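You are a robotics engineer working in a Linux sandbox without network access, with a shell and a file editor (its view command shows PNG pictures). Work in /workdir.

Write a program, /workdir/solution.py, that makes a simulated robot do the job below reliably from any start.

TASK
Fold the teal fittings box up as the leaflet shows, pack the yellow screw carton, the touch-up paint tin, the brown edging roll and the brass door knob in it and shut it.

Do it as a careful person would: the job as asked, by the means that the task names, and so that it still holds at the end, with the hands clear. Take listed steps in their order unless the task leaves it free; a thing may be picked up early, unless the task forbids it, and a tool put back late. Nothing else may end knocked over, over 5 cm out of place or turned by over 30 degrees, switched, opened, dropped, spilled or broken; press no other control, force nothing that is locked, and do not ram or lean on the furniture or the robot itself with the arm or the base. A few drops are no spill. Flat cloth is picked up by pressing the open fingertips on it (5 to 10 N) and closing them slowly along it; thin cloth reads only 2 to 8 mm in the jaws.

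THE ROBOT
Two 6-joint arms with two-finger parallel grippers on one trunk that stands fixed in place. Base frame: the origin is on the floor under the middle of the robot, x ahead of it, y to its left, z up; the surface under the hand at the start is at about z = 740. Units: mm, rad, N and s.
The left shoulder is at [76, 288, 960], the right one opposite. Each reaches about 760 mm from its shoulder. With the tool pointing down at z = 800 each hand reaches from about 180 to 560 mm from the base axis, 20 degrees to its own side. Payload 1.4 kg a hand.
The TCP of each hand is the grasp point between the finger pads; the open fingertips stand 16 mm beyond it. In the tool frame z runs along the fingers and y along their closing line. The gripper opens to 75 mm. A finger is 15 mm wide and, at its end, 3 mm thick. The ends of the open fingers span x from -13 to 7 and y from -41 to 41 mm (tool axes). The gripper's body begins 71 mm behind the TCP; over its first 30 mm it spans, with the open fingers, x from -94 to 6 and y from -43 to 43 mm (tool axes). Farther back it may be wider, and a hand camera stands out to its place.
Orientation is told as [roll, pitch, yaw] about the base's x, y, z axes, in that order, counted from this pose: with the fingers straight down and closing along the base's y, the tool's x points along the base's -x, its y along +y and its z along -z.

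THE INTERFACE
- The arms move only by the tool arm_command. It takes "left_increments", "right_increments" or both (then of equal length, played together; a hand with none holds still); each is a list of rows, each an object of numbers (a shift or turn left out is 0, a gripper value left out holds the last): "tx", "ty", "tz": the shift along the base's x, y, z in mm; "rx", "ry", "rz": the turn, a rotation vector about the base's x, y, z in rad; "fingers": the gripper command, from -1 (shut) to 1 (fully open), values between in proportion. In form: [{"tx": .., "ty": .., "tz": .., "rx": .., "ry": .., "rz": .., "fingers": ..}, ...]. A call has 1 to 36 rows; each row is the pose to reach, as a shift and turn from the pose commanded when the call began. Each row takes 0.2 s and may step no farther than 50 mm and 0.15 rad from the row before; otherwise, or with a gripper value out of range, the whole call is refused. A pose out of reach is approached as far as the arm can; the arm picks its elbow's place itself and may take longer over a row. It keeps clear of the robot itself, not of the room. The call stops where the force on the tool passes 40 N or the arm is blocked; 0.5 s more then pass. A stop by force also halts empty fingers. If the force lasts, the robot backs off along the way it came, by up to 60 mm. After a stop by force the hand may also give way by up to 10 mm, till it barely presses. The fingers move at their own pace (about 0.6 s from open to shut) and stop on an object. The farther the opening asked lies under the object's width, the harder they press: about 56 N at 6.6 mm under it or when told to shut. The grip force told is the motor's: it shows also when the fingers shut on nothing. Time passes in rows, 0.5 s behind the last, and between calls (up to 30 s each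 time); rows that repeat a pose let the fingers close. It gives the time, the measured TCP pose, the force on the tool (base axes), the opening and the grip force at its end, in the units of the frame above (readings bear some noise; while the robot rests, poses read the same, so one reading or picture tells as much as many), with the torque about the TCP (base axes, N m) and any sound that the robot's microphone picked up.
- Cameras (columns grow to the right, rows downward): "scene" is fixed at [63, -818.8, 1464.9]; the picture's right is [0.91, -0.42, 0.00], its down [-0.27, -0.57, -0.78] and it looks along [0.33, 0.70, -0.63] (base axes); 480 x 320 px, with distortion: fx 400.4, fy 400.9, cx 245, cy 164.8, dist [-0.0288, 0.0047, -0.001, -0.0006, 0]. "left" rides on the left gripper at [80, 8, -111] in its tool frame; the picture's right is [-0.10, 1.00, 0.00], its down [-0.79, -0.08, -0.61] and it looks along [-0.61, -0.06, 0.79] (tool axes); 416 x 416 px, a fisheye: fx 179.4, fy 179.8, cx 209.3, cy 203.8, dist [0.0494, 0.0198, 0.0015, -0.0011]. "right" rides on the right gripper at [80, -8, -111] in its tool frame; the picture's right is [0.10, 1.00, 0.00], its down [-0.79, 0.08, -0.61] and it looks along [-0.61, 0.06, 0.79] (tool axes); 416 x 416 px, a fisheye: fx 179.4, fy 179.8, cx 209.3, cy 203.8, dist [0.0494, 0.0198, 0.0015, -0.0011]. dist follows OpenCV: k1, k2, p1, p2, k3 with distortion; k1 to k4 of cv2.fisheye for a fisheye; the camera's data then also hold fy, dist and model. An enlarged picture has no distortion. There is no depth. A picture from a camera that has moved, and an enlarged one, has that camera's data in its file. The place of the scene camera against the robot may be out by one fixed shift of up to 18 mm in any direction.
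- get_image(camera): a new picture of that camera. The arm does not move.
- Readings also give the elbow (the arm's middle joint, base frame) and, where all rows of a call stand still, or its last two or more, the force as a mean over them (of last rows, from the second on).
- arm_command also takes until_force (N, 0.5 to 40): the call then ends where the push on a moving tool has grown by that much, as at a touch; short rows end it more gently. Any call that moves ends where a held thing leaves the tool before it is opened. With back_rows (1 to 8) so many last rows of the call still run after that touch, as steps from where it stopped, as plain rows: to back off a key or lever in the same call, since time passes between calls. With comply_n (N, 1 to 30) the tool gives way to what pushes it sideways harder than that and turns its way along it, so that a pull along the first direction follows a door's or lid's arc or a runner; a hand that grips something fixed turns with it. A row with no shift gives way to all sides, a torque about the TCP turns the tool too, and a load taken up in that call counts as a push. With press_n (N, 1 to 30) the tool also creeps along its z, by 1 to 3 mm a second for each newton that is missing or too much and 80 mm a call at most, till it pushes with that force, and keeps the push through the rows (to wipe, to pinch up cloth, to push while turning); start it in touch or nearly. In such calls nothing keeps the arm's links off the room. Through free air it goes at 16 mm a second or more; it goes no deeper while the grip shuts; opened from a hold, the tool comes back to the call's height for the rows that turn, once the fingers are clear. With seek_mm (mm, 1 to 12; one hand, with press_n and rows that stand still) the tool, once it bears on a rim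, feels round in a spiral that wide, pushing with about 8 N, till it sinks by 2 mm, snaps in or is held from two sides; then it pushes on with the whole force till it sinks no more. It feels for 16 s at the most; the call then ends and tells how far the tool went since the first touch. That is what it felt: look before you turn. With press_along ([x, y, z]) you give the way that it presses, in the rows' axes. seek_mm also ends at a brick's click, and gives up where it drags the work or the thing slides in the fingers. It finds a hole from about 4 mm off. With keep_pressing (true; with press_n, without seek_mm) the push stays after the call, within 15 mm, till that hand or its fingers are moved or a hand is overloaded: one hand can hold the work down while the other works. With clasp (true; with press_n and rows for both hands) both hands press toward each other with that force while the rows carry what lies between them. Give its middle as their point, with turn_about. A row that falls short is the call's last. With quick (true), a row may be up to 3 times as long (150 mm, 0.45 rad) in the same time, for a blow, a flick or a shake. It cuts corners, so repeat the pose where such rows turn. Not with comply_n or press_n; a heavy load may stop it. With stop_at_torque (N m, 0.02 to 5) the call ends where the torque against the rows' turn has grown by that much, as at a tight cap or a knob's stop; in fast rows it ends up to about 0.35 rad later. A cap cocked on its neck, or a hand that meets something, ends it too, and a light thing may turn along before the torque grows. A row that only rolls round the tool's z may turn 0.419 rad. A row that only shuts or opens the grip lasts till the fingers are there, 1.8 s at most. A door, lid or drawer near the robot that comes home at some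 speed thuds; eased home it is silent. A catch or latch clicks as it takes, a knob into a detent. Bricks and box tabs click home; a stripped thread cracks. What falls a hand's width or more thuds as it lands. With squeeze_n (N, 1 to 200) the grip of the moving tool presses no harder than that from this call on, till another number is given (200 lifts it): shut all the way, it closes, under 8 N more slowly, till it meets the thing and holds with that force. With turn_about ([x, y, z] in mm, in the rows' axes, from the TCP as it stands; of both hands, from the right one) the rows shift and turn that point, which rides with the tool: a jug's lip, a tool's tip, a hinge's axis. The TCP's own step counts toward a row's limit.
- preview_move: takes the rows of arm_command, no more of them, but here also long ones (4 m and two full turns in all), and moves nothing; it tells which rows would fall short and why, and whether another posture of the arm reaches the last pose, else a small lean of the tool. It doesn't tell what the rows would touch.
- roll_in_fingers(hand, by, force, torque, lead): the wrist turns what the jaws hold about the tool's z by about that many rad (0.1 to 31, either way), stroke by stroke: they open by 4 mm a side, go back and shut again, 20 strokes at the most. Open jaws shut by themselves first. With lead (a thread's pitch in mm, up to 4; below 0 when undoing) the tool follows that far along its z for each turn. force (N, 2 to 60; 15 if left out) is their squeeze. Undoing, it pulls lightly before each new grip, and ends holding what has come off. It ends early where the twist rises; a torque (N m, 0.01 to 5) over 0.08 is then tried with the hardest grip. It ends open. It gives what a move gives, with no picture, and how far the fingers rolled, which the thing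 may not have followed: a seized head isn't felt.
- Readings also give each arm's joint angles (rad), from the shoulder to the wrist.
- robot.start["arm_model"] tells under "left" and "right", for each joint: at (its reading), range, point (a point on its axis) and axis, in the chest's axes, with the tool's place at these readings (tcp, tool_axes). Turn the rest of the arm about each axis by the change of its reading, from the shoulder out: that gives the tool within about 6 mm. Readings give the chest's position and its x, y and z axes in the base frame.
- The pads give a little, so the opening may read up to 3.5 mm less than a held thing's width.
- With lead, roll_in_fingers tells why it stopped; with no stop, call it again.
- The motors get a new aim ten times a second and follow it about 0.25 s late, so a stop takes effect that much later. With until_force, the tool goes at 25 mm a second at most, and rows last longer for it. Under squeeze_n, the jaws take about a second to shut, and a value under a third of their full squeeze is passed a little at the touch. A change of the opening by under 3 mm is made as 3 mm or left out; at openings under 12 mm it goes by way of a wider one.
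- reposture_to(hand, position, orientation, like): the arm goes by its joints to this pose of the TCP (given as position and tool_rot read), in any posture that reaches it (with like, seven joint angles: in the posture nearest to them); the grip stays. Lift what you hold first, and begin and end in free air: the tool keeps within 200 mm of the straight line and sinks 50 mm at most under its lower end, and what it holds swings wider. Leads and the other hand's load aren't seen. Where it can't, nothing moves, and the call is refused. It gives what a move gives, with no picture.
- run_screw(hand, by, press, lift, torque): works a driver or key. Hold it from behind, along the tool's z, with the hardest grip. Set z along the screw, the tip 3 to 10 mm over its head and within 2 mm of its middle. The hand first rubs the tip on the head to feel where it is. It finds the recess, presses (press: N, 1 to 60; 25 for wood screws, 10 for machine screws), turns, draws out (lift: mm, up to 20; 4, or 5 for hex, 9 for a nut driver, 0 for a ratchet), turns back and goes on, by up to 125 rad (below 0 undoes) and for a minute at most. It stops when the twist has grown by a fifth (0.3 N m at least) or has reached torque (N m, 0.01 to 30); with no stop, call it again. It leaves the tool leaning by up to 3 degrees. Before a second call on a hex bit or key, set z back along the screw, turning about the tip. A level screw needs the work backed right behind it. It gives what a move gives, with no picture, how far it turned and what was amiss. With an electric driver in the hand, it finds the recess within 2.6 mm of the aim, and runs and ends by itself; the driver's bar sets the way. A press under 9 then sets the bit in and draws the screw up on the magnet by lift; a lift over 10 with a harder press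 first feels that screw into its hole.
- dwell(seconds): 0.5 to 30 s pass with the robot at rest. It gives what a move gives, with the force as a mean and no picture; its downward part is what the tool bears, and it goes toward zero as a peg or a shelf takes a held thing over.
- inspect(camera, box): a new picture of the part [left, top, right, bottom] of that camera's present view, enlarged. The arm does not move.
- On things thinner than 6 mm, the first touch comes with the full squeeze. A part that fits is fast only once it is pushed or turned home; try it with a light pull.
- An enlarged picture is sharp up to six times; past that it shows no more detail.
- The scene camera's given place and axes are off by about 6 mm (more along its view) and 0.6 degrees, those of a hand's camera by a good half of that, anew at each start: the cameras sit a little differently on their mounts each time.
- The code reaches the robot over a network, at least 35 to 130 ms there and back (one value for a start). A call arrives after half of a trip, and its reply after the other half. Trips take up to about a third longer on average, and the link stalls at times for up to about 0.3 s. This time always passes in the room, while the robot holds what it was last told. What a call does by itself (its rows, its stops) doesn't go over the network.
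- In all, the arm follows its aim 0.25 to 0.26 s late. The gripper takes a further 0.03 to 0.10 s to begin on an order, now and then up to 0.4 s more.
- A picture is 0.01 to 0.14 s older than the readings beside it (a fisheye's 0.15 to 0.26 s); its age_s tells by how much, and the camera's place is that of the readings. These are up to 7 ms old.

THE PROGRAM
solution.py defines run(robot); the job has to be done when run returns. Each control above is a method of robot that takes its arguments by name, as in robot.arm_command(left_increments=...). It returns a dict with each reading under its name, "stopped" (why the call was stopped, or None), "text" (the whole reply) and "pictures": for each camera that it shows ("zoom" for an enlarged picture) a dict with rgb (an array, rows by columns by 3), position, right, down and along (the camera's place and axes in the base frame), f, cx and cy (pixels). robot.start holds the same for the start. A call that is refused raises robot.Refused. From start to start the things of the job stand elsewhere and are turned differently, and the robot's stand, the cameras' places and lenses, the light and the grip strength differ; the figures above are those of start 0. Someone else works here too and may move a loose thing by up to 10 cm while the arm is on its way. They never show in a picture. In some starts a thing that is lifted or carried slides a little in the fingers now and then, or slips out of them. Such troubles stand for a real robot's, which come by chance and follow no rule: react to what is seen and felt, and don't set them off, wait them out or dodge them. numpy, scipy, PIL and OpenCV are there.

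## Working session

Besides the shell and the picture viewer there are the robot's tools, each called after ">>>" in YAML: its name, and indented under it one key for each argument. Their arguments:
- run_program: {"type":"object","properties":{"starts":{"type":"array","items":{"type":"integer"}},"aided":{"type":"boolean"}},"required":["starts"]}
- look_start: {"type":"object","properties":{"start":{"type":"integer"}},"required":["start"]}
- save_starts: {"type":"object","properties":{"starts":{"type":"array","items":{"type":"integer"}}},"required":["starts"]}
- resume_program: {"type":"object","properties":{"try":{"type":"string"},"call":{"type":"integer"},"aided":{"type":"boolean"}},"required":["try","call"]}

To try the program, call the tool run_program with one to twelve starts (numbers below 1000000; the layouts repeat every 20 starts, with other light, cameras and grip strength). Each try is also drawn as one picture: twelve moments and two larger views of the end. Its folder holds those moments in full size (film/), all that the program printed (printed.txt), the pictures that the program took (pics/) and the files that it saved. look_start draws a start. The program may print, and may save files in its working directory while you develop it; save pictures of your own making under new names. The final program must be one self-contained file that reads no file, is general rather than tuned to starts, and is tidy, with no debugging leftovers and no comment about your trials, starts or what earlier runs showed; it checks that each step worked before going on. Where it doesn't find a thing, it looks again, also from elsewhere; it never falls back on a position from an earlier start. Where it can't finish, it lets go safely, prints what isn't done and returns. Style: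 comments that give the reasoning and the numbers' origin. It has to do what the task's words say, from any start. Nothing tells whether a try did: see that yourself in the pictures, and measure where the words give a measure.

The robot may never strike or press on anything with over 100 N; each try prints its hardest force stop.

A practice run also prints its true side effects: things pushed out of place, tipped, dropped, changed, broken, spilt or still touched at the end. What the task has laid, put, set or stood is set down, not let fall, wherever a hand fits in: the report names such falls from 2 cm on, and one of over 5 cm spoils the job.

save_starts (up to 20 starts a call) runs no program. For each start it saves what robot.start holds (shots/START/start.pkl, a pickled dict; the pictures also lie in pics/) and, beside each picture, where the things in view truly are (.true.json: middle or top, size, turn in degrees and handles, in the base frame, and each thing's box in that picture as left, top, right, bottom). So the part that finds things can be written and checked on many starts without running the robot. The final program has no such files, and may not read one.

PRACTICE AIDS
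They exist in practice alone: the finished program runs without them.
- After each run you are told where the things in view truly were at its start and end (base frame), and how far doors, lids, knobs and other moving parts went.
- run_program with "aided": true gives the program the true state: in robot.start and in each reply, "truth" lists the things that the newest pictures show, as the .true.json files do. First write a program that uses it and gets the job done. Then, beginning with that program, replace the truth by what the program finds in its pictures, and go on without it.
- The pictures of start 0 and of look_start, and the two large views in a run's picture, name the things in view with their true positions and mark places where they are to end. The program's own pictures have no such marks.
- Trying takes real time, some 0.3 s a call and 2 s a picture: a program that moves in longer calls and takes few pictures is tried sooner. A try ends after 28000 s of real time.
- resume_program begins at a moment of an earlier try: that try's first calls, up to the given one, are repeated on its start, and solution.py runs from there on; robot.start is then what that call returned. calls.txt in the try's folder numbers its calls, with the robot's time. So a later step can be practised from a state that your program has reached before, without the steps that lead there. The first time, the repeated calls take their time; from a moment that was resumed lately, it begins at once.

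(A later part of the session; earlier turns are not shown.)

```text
truly, parts that move: teal fittings box left front ear turns from 90 (shut) to 0 (open) degrees: -0 at the start, -13.7 to 145.1 on the way, 89.6 at the end; teal fittings box right side turns from 90 (shut) to 0 (open) degrees: 0 at the start, 0 to 143.8 on the way, 89.5 at the end; teal fittings box right front ear turns from 90 (shut) to 0 (open) degrees: -0 at the start, -17.1 to 143.9 on the way, 89.6 at the end; teal fittings box left side turns from 90 (shut) to 0 (open) degrees: 0 at the start, 0 to 142.7 on the way, 89.5 at the end; teal fittings box front wall turns from 90 (shut) to 0 (open) degrees: -0 at the start, -0.5 to 91.3 on the way, 89.4 at the end; teal fittings box wall top turns from 90 (shut) to 0 (open) degrees: -0 at the start, -0 to 93.5 on the way, 89.4 at the end; teal fittings box right back ear turns from 90 (shut) to 0 (open) degrees: 0 at the start, -17.4 to 146.6 on the way, 87.1 at the end; teal fittings box inner wall turns from 90 (shut) to 0 (open) degrees: 0 at the start, 0 to 111 on the way, 89.8 at the end
layout 6 hooks {'under left wing'}
The box is folded, packed and shut.
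calls 642 real 2786 sim 1238.7 {'repos': '2,2', 'arm_c': '431,1900', 'get_i': '159,334', 'inspe': '37,49', 'dwell': '13,423'} truth fw89.4 wt89.4 iw89.8 bw87.2 lid90.5 flap88.7 ls89.5 lfe89.6 lbe89.4 lw87.7 rs89.5 rfe89.6 rbe87.1 rw87.7

start 168: the program ran to its end; ended at 1247 s after 630 calls; force stops 0; side effects: spares edging was dropped, not set down; brown edging roll was let fall 9 cm into its place; picture: runs/079_start168/film.png
truly, at the start (base frame, mm): teal fittings box middle [430.0, 68.0, 741.0], turned -100.0 degrees; yellow screw carton middle [602.0, 316.0, 752.0], turned -62.0 degrees; teal fittings box inside top [432.0, 67.0, 743.0], turned -100.0 degrees; touch-up paint tin middle [488.0, 359.0, 755.0], turned -23.0 degrees; brown edging roll middle [382.0, -269.0, 751.0], turned -27.0 degrees; brass door knob middle [346.0, -99.0, 753.0], turned -63.0 degrees; teal fittings box right front ear middle [308.0, -32.0, 741.0], turned to -0.0 degrees (shut 90.0, open 0.0); teal fittings box right side middle [408.0, -51.0, 741.0], turned to 0.0 degrees (shut 90.0, open 0.0); teal fittings box front wall middle [331.0, 86.0, 741.0], turned to -0.0 degrees (shut 90.0, open 0.0); teal fittings box wall top middle [304.0, 91.0, 741.0], turned to -0.0 degrees (shut 90.0, open 0.0); teal fittings box right back ear middle [507.0, -69.0, 741.0], turned to 0.0 degrees (shut 90.0, open 0.0); teal fittings box inner wall middle [277.0, 96.0, 741.0], turned to 0.0 degrees (shut 90.0, open 0.0); teal fittings box back wall middle [529.0, 50.0, 741.0], turned to -0.0 degrees (shut 90.0, open 0.0); teal fittings box right lid wing middle [606.0, -76.0, 741.0], turned to 0.0 degrees (shut 90.0, open 0.0); teal fittings box left front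 ear middle [351.0, 205.0, 741.0], turned to -0.0 degrees (shut 90.0, open 0.0); teal fittings box left side middle [452.0, 187.0, 741.0], turned to 0.0 degrees (shut 90.0, open 0.0)
truly, at the end (base frame, mm): teal fittings box middle [372.0, -14.0, 741.0], turned -41.0 degrees; pin-on hinge middle [479.0, -755.0, 759.0], turned -90.0 degrees; teal fittings box wall top middle [324.0, -69.0, 790.0], turned to 89.0 degrees (shut 90.0, open 0.0); teal fittings box front wall middle [322.0, -72.0, 766.0], turned to 89.4 degrees (shut 90.0, open 0.0); teal fittings box inner wall middle [327.0, -66.0, 766.0], turned to 90.2 degrees (shut 90.0, open 0.0); teal fittings box lid flap middle [329.0, -63.0, 769.0], turned to 88.2 degrees (shut 90.0, open 0.0); teal fittings box left lid wing middle [304.0, 50.0, 771.0], turned to 87.7 degrees (shut 90.0, open 0.0); teal fittings box left side middle [299.0, 50.0, 766.0], turned to 89.5 degrees (shut 90.0, open 0.0); teal fittings box right side middle [445.0, -77.0, 766.0], turned to 89.5 degrees (shut 90.0, open 0.0); teal fittings box right lid wing middle [444.0, -72.0, 771.0], turned to 87.7 degrees (shut 90.0, open 0.0); teal fittings box back wall middle [423.0, 45.0, 766.0], turned to 88.7 degrees (shut 90.0, open 0.0); teal fittings box lid middle [376.0, -9.0, 789.0], turned to 91.8 degrees (shut 90.0, open 0.0)
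truly, parts that move: teal fittings box right front ear turns from 90 (shut) to 0 (open) degrees: -0 at the start, -13.4 to 143.6 on the way, 89.6 at the end; teal fittings box right side turns from 90 (shut) to 0 (open) degrees: 0 at the start, 0 to 142.5 on the way, 89.5 at the end; teal fittings box front wall turns from 90 (shut) to 0 (open) degrees: -0 at the start, -1.2 to 91.5 on the way, 89.4 at the end; teal fittings box wall top turns from 90 (shut) to 0 (open) degrees: -0 at the start, -0.1 to 97.1 on the way, 89 at the end; teal fittings box right back ear turns from 90 (shut) to 0 (open) degrees: 0 at the start, -13.7 to 146.4 on the way, 87.1 at the end; teal fittings box inner wall turns from 90 (shut) to 0 (open) degrees: 0 at the start, 0 to 109.7 on the way, 90.2 at the end; teal fittings box back wall turns from 90 (shut) to 0 (open) degrees: -0 at the start, -1.2 to 90.5 on the way, 88.7 at the end; teal fittings box right lid wing turns from 90 (shut) to 0 (open) degrees: 0 at the start, 0 to 146.5 on the way, 87.7 at the end
layout 8 hooks {'under right wing', 'slip edging roll late'}
moving the edging roll aside: it is not where it should be
packing the edging roll: stopped in row 15 (right hand): the held thing left the tool; the commanded pose is now the measured one
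The box is folded, packed and shut.
calls 630 real 2844 sim 1247.0 {'repos': '6,7', 'arm_c': '405,1908', 'get_i': '166,368', 'inspe': '39,57', 'dwell': '14,421'} truth fw89.4 wt89.0 iw90.2 bw88.7 lid91.8 flap88.2 ls89.5 lfe89.6 lbe89.5 lw87.7 rs89.5 rfe89.6 rbe87.1 rw87.5

start 171: the program ran to its end; ended at 1943 s after 999 calls; force stops 0; side effects: none; picture: runs/079_start171/film.png
truly, at the start (base frame, mm): teal fittings box middle [450.0, 72.0, 741.0], turned -102.0 degrees; yellow screw carton middle [283.0, 237.0, 752.0], turned -150.0 degrees; teal fittings box inside top [452.0, 72.0, 743.0], turned -102.0 degrees; touch-up paint tin middle [363.0, 290.0, 755.0], turned 109.0 degrees; brown edging roll middle [418.0, -197.0, 751.0], turned 24.0 degrees; brass door knob middle [286.0, -207.0, 753.0], turned -4.0 degrees; teal fittings box right front ear middle [325.0, -25.0, 741.0], turned to -0.0 degrees (shut 90.0, open 0.0); teal fittings box right side middle [426.0, -46.0, 741.0], turned to 0.0 degrees (shut 90.0, open 0.0); teal fittings box inner wall middle [298.0, 104.0, 741.0], turned to 0.0 degrees (shut 90.0, open 0.0); teal fittings box wall top middle [325.0, 98.0, 741.0], turned to -0.0 degrees (shut 90.0, open 0.0); teal fittings box left front ear middle [375.0, 211.0, 741.0], turned to -0.0 degrees (shut 90.0, open 0.0); teal fittings box front wall middle [352.0, 92.0, 741.0], turned to -0.0 degrees (shut 90.0, open 0.0); teal fittings box right back ear middle [524.0, -67.0, 741.0], turned to 0.0 degrees (shut 90.0, open 0.0); teal fittings box left side middle [475.0, 190.0, 741.0], turned to 0.0 degrees (shut 90.0, open 0.0); teal fittings box back wall middle [549.0, 51.0, 741.0], turned to -0.0 degrees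 (shut 90.0, open 0.0); teal fittings box left back ear middle [573.0, 169.0, 741.0], turned to 0.0 degrees (shut 90.0, open 0.0)
truly, at the end (base frame, mm): teal fittings box middle [381.0, -5.0, 741.0], turned -32.0 degrees; yellow screw carton middle [329.0, 23.0, 755.0], turned 148.0 degrees; touch-up paint tin middle [315.0, -18.0, 758.0], turned 103.0 degrees; brown edging roll middle [427.0, -7.0, 754.0], turned 59.0 degrees; brass door knob middle [389.0, -49.0, 756.0], turned -50.0 degrees; teal fittings box left lid wing middle [392.0, 185.0, 817.0], turned to 86.4 degrees (shut 90.0, open 0.0); teal fittings box lid flap middle [498.0, 177.0, 865.0], turned to 86.6 degrees (shut 90.0, open 0.0); teal fittings box lid middle [476.0, 143.0, 801.0], turned to 29.4 degrees (shut 90.0, open 0.0); teal fittings box left back ear middle [363.0, 96.0, 766.0], turned to 86.8 degrees (shut 90.0, open 0.0); fittings box leaflet middle [671.0, -331.0, 873.0], turned -80.0 degrees; teal fittings box wall top middle [342.0, -67.0, 790.0], turned to 87.6 degrees (shut 90.0, open 0.0); teal fittings box front wall middle [340.0, -70.0, 766.0], turned to 89.4 degrees (shut 90.0, open 0.0); teal fittings box back wall middle [435.0, 79.0, 747.0], turned to 13.3 degrees (shut 90.0, open 0.0); teal fittings box inner wall middle [344.0, -64.0, 766.0], turned to 91.5 degrees (shut 90.0, open 0.0); teal fittings box left side middle [300.0, 47.0, 766.0], turned to 89.1 degrees (shut 90.0, open 0.0); teal fittings box right lid wing middle [549.0, 85.0, 816.0], turned to 85.7 degrees (shut 90.0, open 0.0)
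truly, parts that move: teal fittings box right front ear turns from 90 (shut) to 0 (open) degrees: -0 at the start, -15.2 to 144.4 on the way, 89.6 at the end; teal fittings box right side turns from 90 (shut) to 0 (open) degrees: 0 at the start, 0 to 143.3 on the way, 89 at the end; teal fittings box inner wall turns from 90 (shut) to 0 (open) degrees: 0 at the start, 0 to 107.8 on the way, 91.5 at the end; teal fittings box wall top turns from 90 (shut) to 0 (open) degrees: -0 at the start, -0 to 96.6 on the way, 87.6 at the end; teal fittings box left front ear turns from 90 (shut) to 0 (open) degrees: -0 at the start, -14.8 to 144.6 on the way, 89.6 at the end; teal fittings box front wall turns from 90 (shut) to 0 (open) degrees: -0 at the start, -1.4 to 91.2 on the way, 89.4 at the end; teal fittings box right back ear turns from 90 (shut) to 0 (open) degrees: 0 at the start, -16 to 146 on the way, 86.8 at the end; teal fittings box left side turns from 90 (shut) to 0 (open) degrees: 0 at the start, 0 to 143.2 on the way, 89.1 at the end
layout 11 hooks {'jam', 'under left back ear'}
raising the back wall: the box does not look as expected
shutting the lid: a wing is caught on the side
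shutting the lid: a wing is caught on the side
shutting the lid: a wing is caught on the side
shutting the lid: a wing is caught on the side
shutting the lid: the box has moved
shutting the lid: a wing is caught on the side
Not done: shutting the lid
calls 999 real 4370 sim 1943.3 {'repos': '4,5', 'arm_c': '635,3086', 'get_i': '274,518', 'inspe': '69,95', 'dwell': '17,525'} truth fw89.4 wt87.6 iw91.5 bw13.3 lid29.4 flap86.6 ls89.1 lfe89.6 lbe86.8 lw86.4 rs89.0 rfe89.6 rbe86.8 rw85.7

start 175: the program ran to its end; ended at 1747 s after 907 calls; force stops 0; side effects: none; picture: runs/079_start175/film.png
truly, at the start (base frame, mm): teal fittings box middle [353.0, -181.0, 741.0], turned -45.0 degrees; yellow screw carton middle [349.0, 58.0, 752.0], turned 30.0 degrees; teal fittings box inside top [354.0, -180.0, 743.0], turned -45.0 degrees; touch-up paint tin middle [649.0, 149.0, 755.0], turned 90.0 degrees; brown edging roll middle [287.0, -444.0, 751.0], turned 70.0 degrees; brass door knob middle [476.0, -452.0, 753.0], turned -157.0 degrees; teal fittings box right front ear middle [366.0, -339.0, 741.0], turned to -0.0 degrees (shut 90.0, open 0.0); teal fittings box left back ear middle [339.0, -25.0, 741.0], turned to 0.0 degrees (shut 90.0, open 0.0); teal fittings box left side middle [268.0, -95.0, 741.0], turned to 0.0 degrees (shut 90.0, open 0.0); teal fittings box inner wall middle [243.0, -290.0, 741.0], turned to 0.0 degrees (shut 90.0, open 0.0); teal fittings box wall top middle [262.0, -271.0, 741.0], turned to -0.0 degrees (shut 90.0, open 0.0); teal fittings box left lid wing middle [416.0, 38.0, 741.0], turned to 0.0 degrees (shut 90.0, open 0.0); teal fittings box front wall middle [282.0, -252.0, 741.0], turned to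 -0.0 degrees (shut 90.0, open 0.0); teal fittings box right side middle [438.0, -266.0, 741.0], turned to 0.0 degrees (shut 90.0, open 0.0); teal fittings box back wall middle [424.0, -110.0, 741.0], turned to -0.0 degrees (shut 90.0, open 0.0); teal fittings box left front ear middle [195.0, -168.0, 741.0], turned to -0.0 degrees (shut 90.0, open 0.0)
truly, at the end (base frame, mm): teal fittings box middle [377.0, -15.0, 741.0], turned -31.0 degrees; yellow screw carton middle [351.0, 34.0, 755.0], turned -31.0 degrees; touch-up paint tin middle [317.0, -22.0, 758.0], turned 69.0 degrees; brown edging roll middle [417.0, -34.0, 754.0], turned 52.0 degrees; brass door knob middle [381.0, -67.0, 756.0], turned -104.0 degrees; teal fittings box left lid wing middle [379.0, 167.0, 827.0], turned to 86.5 degrees (shut 90.0, open 0.0); teal fittings box lid flap middle [481.0, 156.0, 881.0], turned to 84.3 degrees (shut 90.0, open 0.0); teal fittings box lid middle [464.0, 129.0, 813.0], turned to 30.7 degrees (shut 90.0, open 0.0); teal fittings box wall top middle [339.0, -77.0, 790.0], turned to 86.1 degrees (shut 90.0, open 0.0); teal fittings box front wall middle [338.0, -80.0, 766.0], turned to 89.4 degrees (shut 90.0, open 0.0); teal fittings box inner wall middle [341.0, -74.0, 766.0], turned to 93.0 degrees (shut 90.0, open 0.0); teal fittings box left back ear middle [357.0, 86.0, 766.0], turned to 86.1 degrees (shut 90.0, open 0.0); fittings box leaflet middle [696.0, -482.0, 873.0], turned -89.0 degrees; teal fittings box right side middle [460.0, -65.0, 766.0], turned to 89.0 degrees (shut 90.0, open 0.0); teal fittings box back wall middle [429.0, 70.0, 750.0], turned to 19.5 degrees (shut 90.0, open 0.0); teal fittings box left side middle [295.0, 36.0,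 766.0], turned to 89.0 degrees (shut 90.0, open 0.0)
truly, parts that move: teal fittings box right front ear turns from 90 (shut) to 0 (open) degrees: -0 at the start, -14.7 to 144.2 on the way, 89.6 at the end; teal fittings box left back ear turns from 90 (shut) to 0 (open) degrees: 0 at the start, -14.3 to 145 on the way, 86.1 at the end; teal fittings box left side turns from 90 (shut) to 0 (open) degrees: 0 at the start, 0 to 142.8 on the way, 89 at the end; teal fittings box inner wall turns from 90 (shut) to 0 (open) degrees: 0 at the start, 0 to 109.2 on the way, 93 at the end; teal fittings box wall top turns from 90 (shut) to 0 (open) degrees: -0 at the start, -0 to 97.7 on the way, 86.1 at the end; teal fittings box left lid wing turns from 90 (shut) to 0 (open) degrees: 0 at the start, 0 to 145.1 on the way, 86.5 at the end; teal fittings box front wall turns from 90 (shut) to 0 (open) degrees: -0 at the start, -0.1 to 91.2 on the way, 89.4 at the end; teal fittings box right side turns from 90 (shut) to 0 (open) degrees: 0 at the start, 0 to 143.1 on the way, 89 at the end
layout 15 hooks {'jam', 'under right back ear'}
shutting the lid: a wing is caught on the side
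shutting the lid: a wing is caught on the side
shutting the lid: a wing is caught on the side
shutting the lid: a wing is caught on the side
shutting the lid: the box has moved
shutting the lid: a wing is caught on the side
Not done: shutting the lid
calls 907 real 4043 sim 1747.4 {'repos': '2,2', 'arm_c': '587,2919', 'get_i': '243,445', 'inspe': '59,74', 'dwell': '16,493'} truth fw89.4 wt86.1 iw93.0 bw19.5 lid30.7 flap84.3 ls89.0 lfe89.6 lbe86.1 lw86.5 rs89.0 rfe89.6 rbe87.0 rw85.8

start 176: the program ran to its end; ended at 1177 s after 630 calls; force stops 0; side effects: none; picture: runs/079_start176/film.png
truly, at the start (base frame, mm): teal fittings box middle [442.0, 107.0, 741.0], turned -79.0 degrees; yellow screw carton middle [437.0, 311.0, 752.0], turned 33.0 degrees; teal fittings box inside top [443.0, 108.0, 743.0], turned -79.0 degrees; touch-up paint tin middle [347.0, 461.0, 755.0], turned 75.0 degrees; brown edging roll middle [370.0, -259.0, 751.0], turned 89.0 degrees; brass door knob middle [504.0, -150.0, 753.0], turned -70.0 degrees; teal fittings box right front ear middle [363.0, -30.0, 741.0], turned to -0.0 degrees (shut 90.0, open 0.0); teal fittings box right side middle [464.0, -11.0, 741.0], turned to 0.0 degrees (shut 90.0, open 0.0); teal fittings box inner wall middle [289.0, 79.0, 741.0], turned to 0.0 degrees (shut 90.0, open 0.0); teal fittings box wall top middle [316.0, 84.0, 741.0], turned to -0.0 degrees (shut 90.0, open 0.0); teal fittings box front wall middle [343.0, 89.0, 741.0], turned to -0.0 degrees (shut 90.0, open 0.0); teal fittings box left front ear middle [319.0, 207.0, 741.0], turned to -0.0 degrees (shut 90.0, open 0.0); teal fittings box left side middle [419.0, 226.0, 741.0], turned to 0.0 degrees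 (shut 90.0, open 0.0); teal fittings box right back ear middle [562.0, 8.0, 741.0], turned to 0.0 degrees (shut 90.0, open 0.0); teal fittings box left back ear middle [518.0, 244.0, 741.0], turned to 0.0 degrees (shut 90.0, open 0.0); teal fittings box back wall middle [541.0, 126.0, 741.0], turned to -0.0 degrees (shut 90.0, open 0.0)
truly, at the end (base frame, mm): teal fittings box middle [372.0, 2.0, 741.0], turned -42.0 degrees; teal fittings box inside top [373.0, 4.0, 743.0], turned -42.0 degrees; pin-on hinge middle [428.0, -755.0, 759.0], turned -90.0 degrees; teal fittings box left lid wing middle [307.0, 68.0, 771.0], turned to 87.9 degrees (shut 90.0, open 0.0); teal fittings box left side middle [301.0, 67.0, 766.0], turned to 90.2 degrees (shut 90.0, open 0.0); teal fittings box wall top middle [323.0, -52.0, 790.0], turned to 88.9 degrees (shut 90.0, open 0.0); teal fittings box front wall middle [320.0, -54.0, 766.0], turned to 89.4 degrees (shut 90.0, open 0.0); teal fittings box inner wall middle [325.0, -49.0, 766.0], turned to 90.2 degrees (shut 90.0, open 0.0); teal fittings box lid flap middle [328.0, -46.0, 769.0], turned to 86.5 degrees (shut 90.0, open 0.0); teal fittings box back wall middle [425.0, 60.0, 766.0], turned to 87.4 degrees (shut 90.0, open 0.0); teal fittings box right side middle [444.0, -63.0, 766.0], turned to 89.7 degrees (shut 90.0, open 0.0); teal fittings box right lid wing middle [444.0, -57.0, 771.0], turned to 87.8 degrees (shut 90.0, open 0.0); teal fittings box lid middle [377.0, 8.0, 789.0], turned to 93.1 degrees (shut 90.0, open 0.0)
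truly, parts that move: teal fittings box right front ear turns from 90 (shut) to 0 (open) degrees: -0 at the start, -9 to 144.1 on the way, 89.6 at the end; teal fittings box right side turns from 90 (shut) to 0 (open) degrees: 0 at the start, 0 to 140.4 on the way, 89.7 at the end; teal fittings box inner wall turns from 90 (shut) to 0 (open) degrees: 0 at the start, 0 to 109.2 on the way, 90.2 at the end; teal fittings box wall top turns from 90 (shut) to 0 (open) degrees: -0 at the start, -0 to 97.4 on the way, 88.9 at the end; teal fittings box front wall turns from 90 (shut) to 0 (open) degrees: -0 at the start, -0 to 91 on the way, 89.4 at the end; teal fittings box left front ear turns from 90 (shut) to 0 (open) degrees: -0 at the start, -17.1 to 144.7 on the way, 89.6 at the end; teal fittings box left side turns from 90 (shut) to 0 (open) degrees: 0 at the start, 0 to 143.8 on the way, 90.2 at the end; teal fittings box right back ear turns from 90 (shut) to 0 (open) degrees: 0 at the start, -9.2 to 145.4 on the way, 86.2 at the end
layout 16 hooks {'slip screw carton midway'}
packing the screw carton: stopped in row 9 (left hand): the held thing left the tool; the commanded pose is now the measured one
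The box is folded, packed and shut.
calls 630 real 2662 sim 1177.1 {'repos': '6,7', 'arm_c': '400,1799', 'get_i': '170,351', 'inspe': '40,52', 'dwell': '14,378'} truth fw89.4 wt88.9 iw90.2 bw87.4 lid93.1 flap86.5 ls90.2 lfe89.6 lbe89.4 lw87.9 rs89.7 rfe89.6 rbe86.2 rw87.5

start 177: the program ran to its end; ended at 1162 s after 639 calls; force stops 0; side effects: spares paint was dropped, not set down; touch-up paint tin was let fall 8 cm into its place; picture: runs/079_start177/film.png
truly, at the start (base frame, mm): teal fittings box middle [308.0, -64.0, 741.0], turned -117.0 degrees; yellow screw carton middle [312.0, 137.0, 752.0], turned 87.0 degrees; teal fittings box inside top [309.0, -65.0, 743.0], turned -117.0 degrees; touch-up paint tin middle [448.0, 114.0, 755.0], turned 46.0 degrees; brown edging roll middle [482.0, -363.0, 751.0], turned 56.0 degrees; brass door knob middle [413.0, -302.0, 753.0], turned 177.0 degrees; teal fittings box left front ear middle [272.0, 90.0, 741.0], turned to -0.0 degrees (shut 90.0, open 0.0); teal fittings box front wall middle [218.0, -18.0, 741.0], turned to -0.0 degrees (shut 90.0, open 0.0); teal fittings box left side middle [363.0, 43.0, 741.0], turned to 0.0 degrees (shut 90.0, open 0.0); teal fittings box wall top middle [194.0, -5.0, 741.0], turned to -0.0 degrees (shut 90.0, open 0.0); teal fittings box inner wall middle [170.0, 7.0, 741.0], turned to -0.0 degrees (shut 90.0, open 0.0); teal fittings box left back ear middle [452.0, -3.0, 741.0], turned to 0.0 degrees (shut 90.0, open 0.0); teal fittings box back wall middle [397.0, -111.0, 741.0], turned to -0.0 degrees (shut 90.0, open 0.0); teal fittings box right back ear middle [341.0, -217.0, 741.0], turned to 0.0 degrees (shut 90.0, open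 0.0); teal fittings box right front ear middle [161.0, -124.0, 741.0], turned to -0.0 degrees (shut 90.0, open 0.0); teal fittings box right side middle [252.0, -172.0, 741.0], turned to 0.0 degrees (shut 90.0, open 0.0)
truly, at the end (base frame, mm): fittings box leaflet middle [671.0, -466.0, 873.0], turned -83.0 degrees; teal fittings box wall top middle [326.0, -62.0, 790.0], turned to 88.9 degrees (shut 90.0, open 0.0); teal fittings box front wall middle [324.0, -65.0, 766.0], turned to 89.4 degrees (shut 90.0, open 0.0); teal fittings box left side middle [303.0, 57.0, 766.0], turned to 89.5 degrees (shut 90.0, open 0.0); teal fittings box inner wall middle [329.0, -59.0, 766.0], turned to 90.2 degrees (shut 90.0, open 0.0); teal fittings box right side middle [447.0, -71.0, 766.0], turned to 89.5 degrees (shut 90.0, open 0.0); teal fittings box right lid wing middle [446.0, -67.0, 768.0], turned to 87.8 degrees (shut 90.0, open 0.0); teal fittings box back wall middle [426.0, 50.0, 766.0], turned to 90.5 degrees (shut 90.0, open 0.0)
truly, parts that move: teal fittings box left front ear turns from 90 (shut) to 0 (open) degrees: -0 at the start, -13.4 to 143.7 on the way, 89.6 at the end; teal fittings box front wall turns from 90 (shut) to 0 (open) degrees: -0 at the start, -0.6 to 91.2 on the way, 89.4 at the end; teal fittings box left side turns from 90 (shut) to 0 (open) degrees: 0 at the start, 0 to 142.5 on the way, 89.5 at the end; teal fittings box wall top turns from 90 (shut) to 0 (open) degrees: -0 at the start, -0 to 96.8 on the way, 88.9 at the end; teal fittings box inner wall turns from 90 (shut) to 0 (open) degrees: -0 at the start, -0 to 109 on the way, 90.2 at the end; teal fittings box left back ear turns from 90 (shut) to 0 (open) degrees: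 0 at the start, -13.7 to 145.8 on the way, 90 at the end; teal fittings box back wall turns from 90 (shut) to 0 (open) degrees: -0 at the start, -0.6 to 90.5 on the way, 90.5 at the end; teal fittings box right back ear turns from 90 (shut) to 0 (open) degrees: 0 at the start, -11 to 144.7 on the way, 86.1 at the end
layout 17 hooks {'slip paint tin late'}
folding the right front ear in: the box does not look as expected
packing the paint tin: stopped in row 19 (left hand): the held thing left the tool; the commanded pose is now the measured one
The box is folded, packed and shut.
calls 639 real 2574 sim 1161.4 {'repos': '4,4', 'arm_c': '414,1739', 'get_i': '167,350', 'inspe': '41,54', 'dwell': '13,342'} truth fw89.4 wt88.9 iw90.2 bw90.5 lid92.1 flap88.1 ls89.5 lfe89.6 lbe90.0 lw87.8 rs89.5 rfe89.6 rbe86.1 rw87.5

start 161: the program ran to its end; ended at 1185 s after 603 calls; force stops 0; side effects: spares paint was dropped, not set down; picture: runs/079_start161/film.png
truly, at the start (base frame, mm): teal fittings box middle [369.0, -77.0, 741.0], turned -79.0 degrees; yellow screw carton middle [437.0, 281.0, 752.0], turned -155.0 degrees; teal fittings box inside top [371.0, -77.0, 743.0], turned -79.0 degrees; touch-up paint tin middle [462.0, 153.0, 755.0], turned -7.0 degrees; brown edging roll middle [255.0, -393.0, 751.0], turned 119.0 degrees; brass door knob middle [392.0, -337.0, 753.0], turned 141.0 degrees; teal fittings box right front ear middle [291.0, -215.0, 741.0], turned to -0.0 degrees (shut 90.0, open 0.0); teal fittings box left side middle [347.0, 41.0, 741.0], turned to 0.0 degrees (shut 90.0, open 0.0); teal fittings box right side middle [392.0, -196.0, 741.0], turned to 0.0 degrees (shut 90.0, open 0.0); teal fittings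 box left front ear middle [247.0, 22.0, 741.0], turned to -0.0 degrees (shut 90.0, open 0.0); teal fittings box left back ear middle [446.0, 60.0, 741.0], turned to 0.0 degrees (shut 90.0, open 0.0); teal fittings box front wall middle [270.0, -96.0, 741.0], turned to -0.0 degrees (shut 90.0, open 0.0); teal fittings box wall top middle [243.0, -101.0, 741.0], turned to -0.0 degrees (shut 90.0, open 0.0); teal fittings box inner wall middle [217.0, -106.0, 741.0], turned to -0.0 degrees (shut 90.0, open 0.0); teal fittings box right back ear middle [490.0, -177.0, 741.0], turned to 0.0 degrees (shut 90.0, open 0.0); teal fittings box back wall middle [468.0, -59.0, 741.0], turned to -0.0 degrees (shut 90.0, open 0.0)
truly, at the end (base frame, mm): teal fittings box middle [405.0, -82.0, 741.0], turned -48.0 degrees; yellow screw carton middle [391.0, -26.0, 755.0], turned 133.0 degrees; teal fittings box inside top [406.0, -81.0, 743.0], turned -48.0 degrees; touch-up paint tin middle [873.0, 244.0, 761.0], turned 151.0 degrees; brown edging roll middle [255.0, -393.0, 751.0], turned 119.0 degrees; brass door knob middle [399.0, -417.0, 753.0], turned 126.0 degrees; teal fittings box wall top middle [350.0, -132.0, 790.0], turned to 88.8 degrees (shut 90.0, open 0.0); teal fittings box front wall middle [348.0, -134.0, 766.0], turned to 89.4 degrees (shut 90.0, open 0.0); teal fittings box inner wall middle [353.0, -129.0, 766.0], turned to 90.3 degrees (shut 90.0, open 0.0); fittings box leaflet middle [636.0, -420.0, 873.0], turned -75.0 degrees; teal fittings box left lid wing middle [477.0, 111.0, 804.0], turned to 85.7 degrees (shut 90.0, open 0.0); teal fittings box right side middle [470.0, -154.0, 766.0], turned to 89.0 degrees (shut 90.0, open 0.0); teal fittings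 box left front ear middle [305.0, -82.0, 766.0], turned to 89.6 degrees (shut 90.0, open 0.0); teal fittings box left back ear middle [412.0, 20.0, 766.0], turned to 86.9 degrees (shut 90.0, open 0.0); teal fittings box lid flap middle [588.0, 85.0, 830.0], turned to 86.8 degrees (shut 90.0, open 0.0); teal fittings box right back ear middle [507.0, -83.0, 766.0], turned to 86.3 degrees (shut 90.0, open 0.0)
truly, parts that move: teal fittings box right front ear turns from 90 (shut) to 0 (open) degrees: -0 at the start, -17.5 to 144.2 on the way, 89.6 at the end; teal fittings box left side turns from 90 (shut) to 0 (open) degrees: 0 at the start, 0 to 141.8 on the way, 89.1 at the end; teal fittings box right side turns from 90 (shut) to 0 (open) degrees: 0 at the start, 0 to 143.9 on the way, 89 at the end; teal fittings box left front ear turns from 90 (shut) to 0 (open) degrees: -0 at the start, -11.9 to 143.7 on the way, 89.6 at the end; teal fittings box left back ear turns from 90 (shut) to 0 (open) degrees: 0 at the start, -12.2 to 146.1 on the way, 86.9 at the end; teal fittings box front wall turns from 90 (shut) to 0 (open) degrees: -0 at the start, -0 to 91.2 on the way, 89.4 at the end; teal fittings box wall top turns from 90 (shut) to 0 (open) degrees: -0 at the start, -0 to 89.2 on the way, 88.8 at the end; teal fittings box inner wall turns from 90 (shut) to 0 (open) degrees: -0 at the start, -0 to 111 on the way, 90.3 at the end
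layout 1 hooks {'slip door knob late', 'slip paint tin midway'}
packing the paint tin: stopped in row 12 (left hand): the held thing left the tool; the commanded pose is now the measured one
packing the paint tin: it is not where it should be
packing the paint tin: it is not where it should be
Not done: packing the paint tin, packing the edging roll, packing the door knob, shutting the lid
calls 603 real 2543 sim 1184.6 {'repos': '6,7', 'arm_c': '381,1701', 'get_i': '163,356', 'inspe': '41,61', 'dwell': '12,328'} truth fw89.4 wt88.8 iw90.3 bw23.3 lid-2.3 flap86.8 ls89.1 lfe89.6 lbe86.9 lw85.7 rs89.0 rfe89.6 rbe86.3 rw87.1

start 162: the program ran to its end; ended at 1446 s after 716 calls; force stops 0; side effects: spares screws was dropped, not set down; yellow screw carton was let fall 8 cm into its place; picture: runs/079_start162/film.png
truly, at the start (base frame, mm): teal fittings box middle [326.0, 54.0, 741.0], turned -76.0 degrees; yellow screw carton middle [374.0, 353.0, 752.0], turned 126.0 degrees; teal fittings box inside top [328.0, 55.0, 743.0], turned -76.0 degrees; touch-up paint tin middle [319.0, 249.0, 755.0], turned 159.0 degrees; brown edging roll middle [223.0, -197.0, 751.0], turned -22.0 degrees; brass door knob middle [489.0, -233.0, 753.0], turned -134.0 degrees; teal fittings box left back ear middle [394.0, 196.0, 741.0], turned to 0.0 degrees (shut 90.0, open 0.0); teal fittings box left side middle [296.0, 171.0, 741.0], turned to 0.0 degrees (shut 90.0, open 0.0); teal fittings box left lid wing middle [492.0, 210.0, 741.0], turned to 0.0 degrees (shut 90.0, open 0.0); teal fittings box right front ear middle [257.0, -88.0, 741.0], turned to -0.0 degrees (shut 90.0, open 0.0); teal fittings box left front ear middle [197.0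, 146.0, 741.0], turned to -0.0 degrees (shut 90.0, open 0.0); teal fittings box back wall middle [424.0, 79.0, 741.0], turned to -0.0 degrees (shut 90.0, open 0.0); teal fittings box right side middle [356.0, -62.0, 741.0], turned to 0.0 degrees (shut 90.0, open 0.0); teal fittings box lid middle [516.0, 103.0, 741.0], turned to 0.0 degrees (shut 90.0, open 0.0); teal fittings box right back ear middle [453.0, -38.0, 741.0], turned to 0.0 degrees (shut 90.0, open 0.0); teal fittings box front wall middle [228.0, 30.0, 741.0], turned to -0.0 degrees (shut 90.0, open 0.0)
truly, at the end (base frame, mm): teal fittings box middle [380.0, -10.0, 741.0], turned -43.0 degrees; fittings box leaflet middle [650.0, -311.0, 873.0], turned -89.0 degrees; pin-on hinge middle [378.0, -805.0, 759.0], turned -90.0 degrees; teal fittings box wall top middle [330.0, -63.0, 790.0], turned to 89.4 degrees (shut 90.0, open 0.0); teal fittings box front wall middle [327.0, -65.0, 766.0], turned to 89.4 degrees (shut 90.0, open 0.0); teal fittings box left lid wing middle [316.0, 57.0, 771.0], turned to 87.8 degrees (shut 90.0, open 0.0); teal fittings box inner wall middle [332.0, -60.0, 766.0], turned to 89.8 degrees (shut 90.0, open 0.0); teal fittings box left side middle [310.0, 57.0, 766.0], turned to 89.6 degrees (shut 90.0, open 0.0); teal fittings box lid flap middle [335.0, -57.0, 770.0], turned to 87.0 degrees (shut 90.0, open 0.0); teal fittings box right side middle [450.0, -76.0, 766.0], turned to 89.6 degrees (shut 90.0, open 0.0); teal fittings box right lid wing middle [450.0, -70.0, 771.0], turned to 87.8 degrees (shut 90.0, open 0.0); teal fittings box back wall middle [434.0, 47.0, 766.0], turned to 87.3 degrees (shut 90.0, open 0.0); teal fittings box lid middle [385.0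, -4.0, 790.0], turned to 92.6 degrees (shut 90.0, open 0.0)
truly, parts that move: teal fittings box left back ear turns from 90 (shut) to 0 (open) degrees: 0 at the start, -13.9 to 145.9 on the way, 89.4 at the end; teal fittings box left side turns from 90 (shut) to 0 (open) degrees: 0 at the start, 0 to 142.6 on the way, 89.6 at the end; teal fittings box left lid wing turns from 90 (shut) to 0 (open) degrees: 0 at the start, 0 to 145.3 on the way, 87.8 at the end; teal fittings box right front ear turns from 90 (shut) to 0 (open) degrees: -0 at the start, -14.4 to 144 on the way, 89.6 at the end; teal fittings box left front ear turns from 90 (shut) to 0 (open) degrees: -0 at the start, -13.6 to 144.9 on the way, 89.6 at the end; teal fittings box back wall turns from 90 (shut) to 0 (open) degrees: -0 at the start, -0.9 to 90.5 on the way, 87.3 at the end; teal fittings box right side turns from 90 (shut) to 0 (open) degrees: 0 at the start, 0 to 143 on the way, 89.6 at the end; teal fittings box lid turns from 90 (shut) to 0 (open) degrees: 0 at the start, -0.3 to 94.4 on the way, 92.6 at the end
layout 2 hooks {'slip edging roll early', 'slip screw carton late'}
folding the flap in: stopped in row 5 (left hand): the arm was blocked (hand on something outside); the commanded pose is now the measured one
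packing the screw carton: stopped in row 14 (left hand): the held thing left the tool; the commanded pose is now the measured one
packing the edging roll: stopped in row 2 (right hand): the held thing left the tool; the commanded pose is now the measured one
packing the door knob: stopped in row 5 (right hand): the held thing left the tool; the commanded pose is now the measured one
The box is folded, packed and shut.
calls 716 real 3099 sim 1445.7 {'repos': '10,14', 'arm_c': '453,2143', 'get_i': '193,392', 'inspe': '44,62', 'dwell': '16,375'} truth fw89.4 wt89.4 iw89.8 bw87.3 lid92.6 flap87.0 ls89.6 lfe89.6 lbe89.4 lw87.8 rs89.3 rfe89.6 rbe87.0 rw87.5

start 173: the program ran to its end; ended at 1202 s after 643 calls; force stops 0; side effects: none; picture: runs/079_start173/film.png
truly, at the start (base frame, mm): teal fittings box middle [414.0, -73.0, 741.0], turned -65.0 degrees; yellow screw carton middle [353.0, 244.0, 752.0], turned -155.0 degrees; teal fittings box inside top [416.0, -73.0, 743.0], turned -65.0 degrees; touch-up paint tin middle [451.0, 187.0, 755.0], turned -15.0 degrees; brown edging roll middle [510.0, -389.0, 751.0], turned 10.0 degrees; brass door knob middle [347.0, -271.0, 753.0], turned 161.0 degrees; teal fittings box right front ear middle [372.0, -226.0, 741.0], turned to -0.0 degrees (shut 90.0, open 0.0); teal fittings box left side middle [364.0, 36.0, 741.0], turned to 0.0 degrees (shut 90.0, open 0.0); teal fittings box wall top middle [298.0, -127.0, 741.0], turned to -0.0 degrees (shut 90.0, open 0.0); teal fittings box front wall middle [323.0, -115.0, 741.0], turned to -0.0 degrees (shut 90.0, open 0.0); teal fittings box inner wall middle [273.0, -138.0, 741.0], turned to -0.0 degrees (shut 90.0, open 0.0); teal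 fittings box left front ear middle [271.0, -7.0, 741.0], turned to -0.0 degrees (shut 90.0, open 0.0); teal fittings box right side middle [465.0, -183.0, 741.0], turned to 0.0 degrees (shut 90.0, open 0.0); teal fittings box left back ear middle [455.0, 78.0, 741.0], turned to 0.0 degrees (shut 90.0, open 0.0); teal fittings box back wall middle [506.0, -31.0, 741.0], turned to -0.0 degrees (shut 90.0, open 0.0); teal fittings box right back ear middle [556.0, -141.0, 741.0], turned to 0.0 degrees (shut 90.0, open 0.0)
truly, at the end (base frame, mm): teal fittings box middle [385.0, 5.0, 741.0], turned -44.0 degrees; teal fittings box left side middle [315.0, 72.0, 766.0], turned to 89.9 degrees (shut 90.0, open 0.0); teal fittings box wall top middle [334.0, -48.0, 790.0], turned to 89.5 degrees (shut 90.0, open 0.0); fittings box leaflet middle [710.0, -425.0, 873.0], turned -84.0 degrees; teal fittings box front wall middle [332.0, -50.0, 766.0], turned to 89.4 degrees (shut 90.0, open 0.0); teal fittings box inner wall middle [337.0, -45.0, 766.0], turned to 89.6 degrees (shut 90.0, open 0.0); teal fittings box right side middle [455.0, -62.0, 766.0], turned to 89.5 degrees (shut 90.0, open 0.0); teal fittings box right lid wing middle [454.0, -57.0, 769.0], turned to 87.8 degrees (shut 90.0, open 0.0); teal fittings box back wall middle [438.0, 61.0, 766.0], turned to 89.9 degrees (shut 90.0, open 0.0)
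truly, parts that move: teal fittings box right front ear turns from 90 (shut) to 0 (open) degrees: -0 at the start, -14.6 to 144.2 on the way, 89.6 at the end; teal fittings box left side turns from 90 (shut) to 0 (open) degrees: 0 at the start, 0 to 143.1 on the way, 89.9 at the end; teal fittings box wall top turns from 90 (shut) to 0 (open) degrees: -0 at the start, -0 to 96.5 on the way, 89.5 at the end; teal fittings box front wall turns from 90 (shut) to 0 (open) degrees: -0 at the start, -0 to 91 on the way, 89.4 at the end; teal fittings box inner wall turns from 90 (shut) to 0 (open) degrees: -0 at the start, -0 to 109.4 on the way, 89.6 at the end; teal fittings box left front ear turns from 90 (shut) to 0 (open) degrees: -0 at the start, -14.7 to 144.8 on the way, 89.6 at the end; teal fittings box right side turns from 90 (shut) to 0 (open) degrees: 0 at the start, 0 to 143.1 on the way, 89.5 at the end; teal fittings box left back ear turns from 90 (shut) to 0 (open) degrees: 0 at the start, -14.9 to 144.7 on the way, 89.6 at the end
layout 13 hooks {''}
moving the door knob aside: it is not where it should be
packing the screw carton: stopped in row 4 (left hand): the held thing left the tool; the commanded pose is now the measured one
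The box is folded, packed and shut.
calls 643 real 2686 sim 1201.8 {'repos': '6,7', 'arm_c': '414,1830', 'get_i': '172,362', 'inspe': '38,55', 'dwell': '13,352'} truth fw89.4 wt89.5 iw89.6 bw89.9 lid92.1 flap88.1 ls89.9 lfe89.6 lbe89.6 lw87.8 rs89.5 rfe89.6 rbe86.2 rw87.5

start 178: the program ran to its end; ended at 1206 s after 624 calls; force stops 0; side effects: none; picture: runs/079_start178/film.png
truly, at the start (base frame, mm): teal fittings box middle [342.0, -22.0, 741.0], turned -94.0 degrees; yellow screw carton middle [389.0, 284.0, 752.0], turned 166.0 degrees; teal fittings box inside top [344.0, -23.0, 743.0], turned -94.0 degrees; touch-up paint tin middle [557.0, 237.0, 755.0], turned 120.0 degrees; brown edging roll middle [333.0, -344.0, 751.0], turned -94.0 degrees; brass door knob middle [457.0, -216.0, 753.0], turned -121.0 degrees; teal fittings box right side middle [335.0, -143.0, 741.0], turned to 0.0 degrees (shut 90.0, open 0.0); teal fittings box right back ear middle [435.0, -149.0, 741.0], turned to 0.0 degrees (shut 90.0, open 0.0); teal fittings box right front ear middle [232.0, -136.0, 741.0], turned to -0.0 degrees (shut 90.0, open 0.0); teal fittings box left side middle [350.0, 98.0, 741.0], turned to 0.0 degrees (shut 90.0, open 0.0); teal fittings box left front ear middle [248.0, 104.0, 741.0], turned to -0.0 degrees (shut 90.0, open 0.0); teal fittings box back wall middle [443.0, -29.0, 741.0], turned to -0.0 degrees (shut 90.0, open 0.0); teal fittings box right lid wing middle [534.0, -145.0, 741.0], turned to 0.0 degrees (shut 90.0, open 0.0); teal fittings box front wall middle [242.0, -16.0, 741.0], turned to -0.0 degrees (shut 90.0, open 0.0); teal fittings box left back ear middle [450.0, 91.0, 741.0], turned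 to 0.0 degrees (shut 90.0, open 0.0); teal fittings box wall top middle [214.0, -14.0, 741.0], turned to -0.0 degrees (shut 90.0, open 0.0)
truly, at the end (base frame, mm): teal fittings box middle [372.0, 7.0, 741.0], turned -41.0 degrees; fittings box leaflet middle [704.0, -358.0, 873.0], turned -85.0 degrees; teal fittings box left lid wing middle [305.0, 71.0, 772.0], turned to 87.9 degrees (shut 90.0, open 0.0); teal fittings box left side middle [300.0, 70.0, 766.0], turned to 90.4 degrees (shut 90.0, open 0.0); teal fittings box wall top middle [324.0, -49.0, 790.0], turned to 89.4 degrees (shut 90.0, open 0.0); teal fittings box front wall middle [322.0, -51.0, 766.0], turned to 89.4 degrees (shut 90.0, open 0.0); teal fittings box lid flap middle [329.0, -42.0, 771.0], turned to 87.2 degrees (shut 90.0, open 0.0); teal fittings box back wall middle [423.0, 65.0, 766.0], turned to 87.3 degrees (shut 90.0, open 0.0); teal fittings box right side middle [445.0, -57.0, 766.0], turned to 89.6 degrees (shut 90.0, open 0.0); teal fittings box right lid wing middle [445.0, -51.0, 772.0], turned to 87.8 degrees (shut 90.0, open 0.0); pin-on hinge middle [428.0, -855.0, 759.0], turned -90.0 degrees; teal fittings box lid middle [377.0, 12.0, 790.0], turned to 92.4 degrees (shut 90.0, open 0.0)
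truly, parts that move: teal fittings box right side turns from 90 (shut) to 0 (open) degrees: 0 at the start, 0 to 142.7 on the way, 89.6 at the end; teal fittings box right back ear turns from 90 (shut) to 0 (open) degrees: 0 at the start, -14.1 to 145.8 on the way, 86.7 at the end; teal fittings box right front ear turns from 90 (shut) to 0 (open) degrees: -0 at the start, -13.9 to 143.5 on the way, 89.6 at the end; teal fittings box left side turns from 90 (shut) to 0 (open) degrees: 0 at the start, 0 to 143.2 on the way, 90.4 at the end; teal fittings box left front ear turns from 90 (shut) to 0 (open) degrees: -0 at the start, -14.8 to 144.1 on the way, 89.6 at the end; teal fittings box back wall turns from 90 (shut) to 0 (open) degrees: -0 at the start, -0.8 to 90.5 on the way, 87.3 at the end; teal fittings box right lid wing turns from 90 (shut) to 0 (open) degrees: 0 at the start, 0 to 145.2 on the way, 87.8 at the end; teal fittings box front wall turns from 90 (shut) to 0 (open) degrees: -0 at the start, -0 to 91 on the way, 89.4 at the end
layout 18 hooks {''}
The box is folded, packed and shut.
calls 624 real 2831 sim 1205.7 {'repos': '2,2', 'arm_c': '405,1953', 'get_i': '164,347', 'inspe': '40,60', 'dwell': '13,386'} truth fw89.4 wt89.4 iw89.7 bw87.3 lid92.4 flap87.2 ls90.4 lfe89.6 lbe89.4 lw87.9 rs89.6 rfe89.6 rbe86.7 rw87.5
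```

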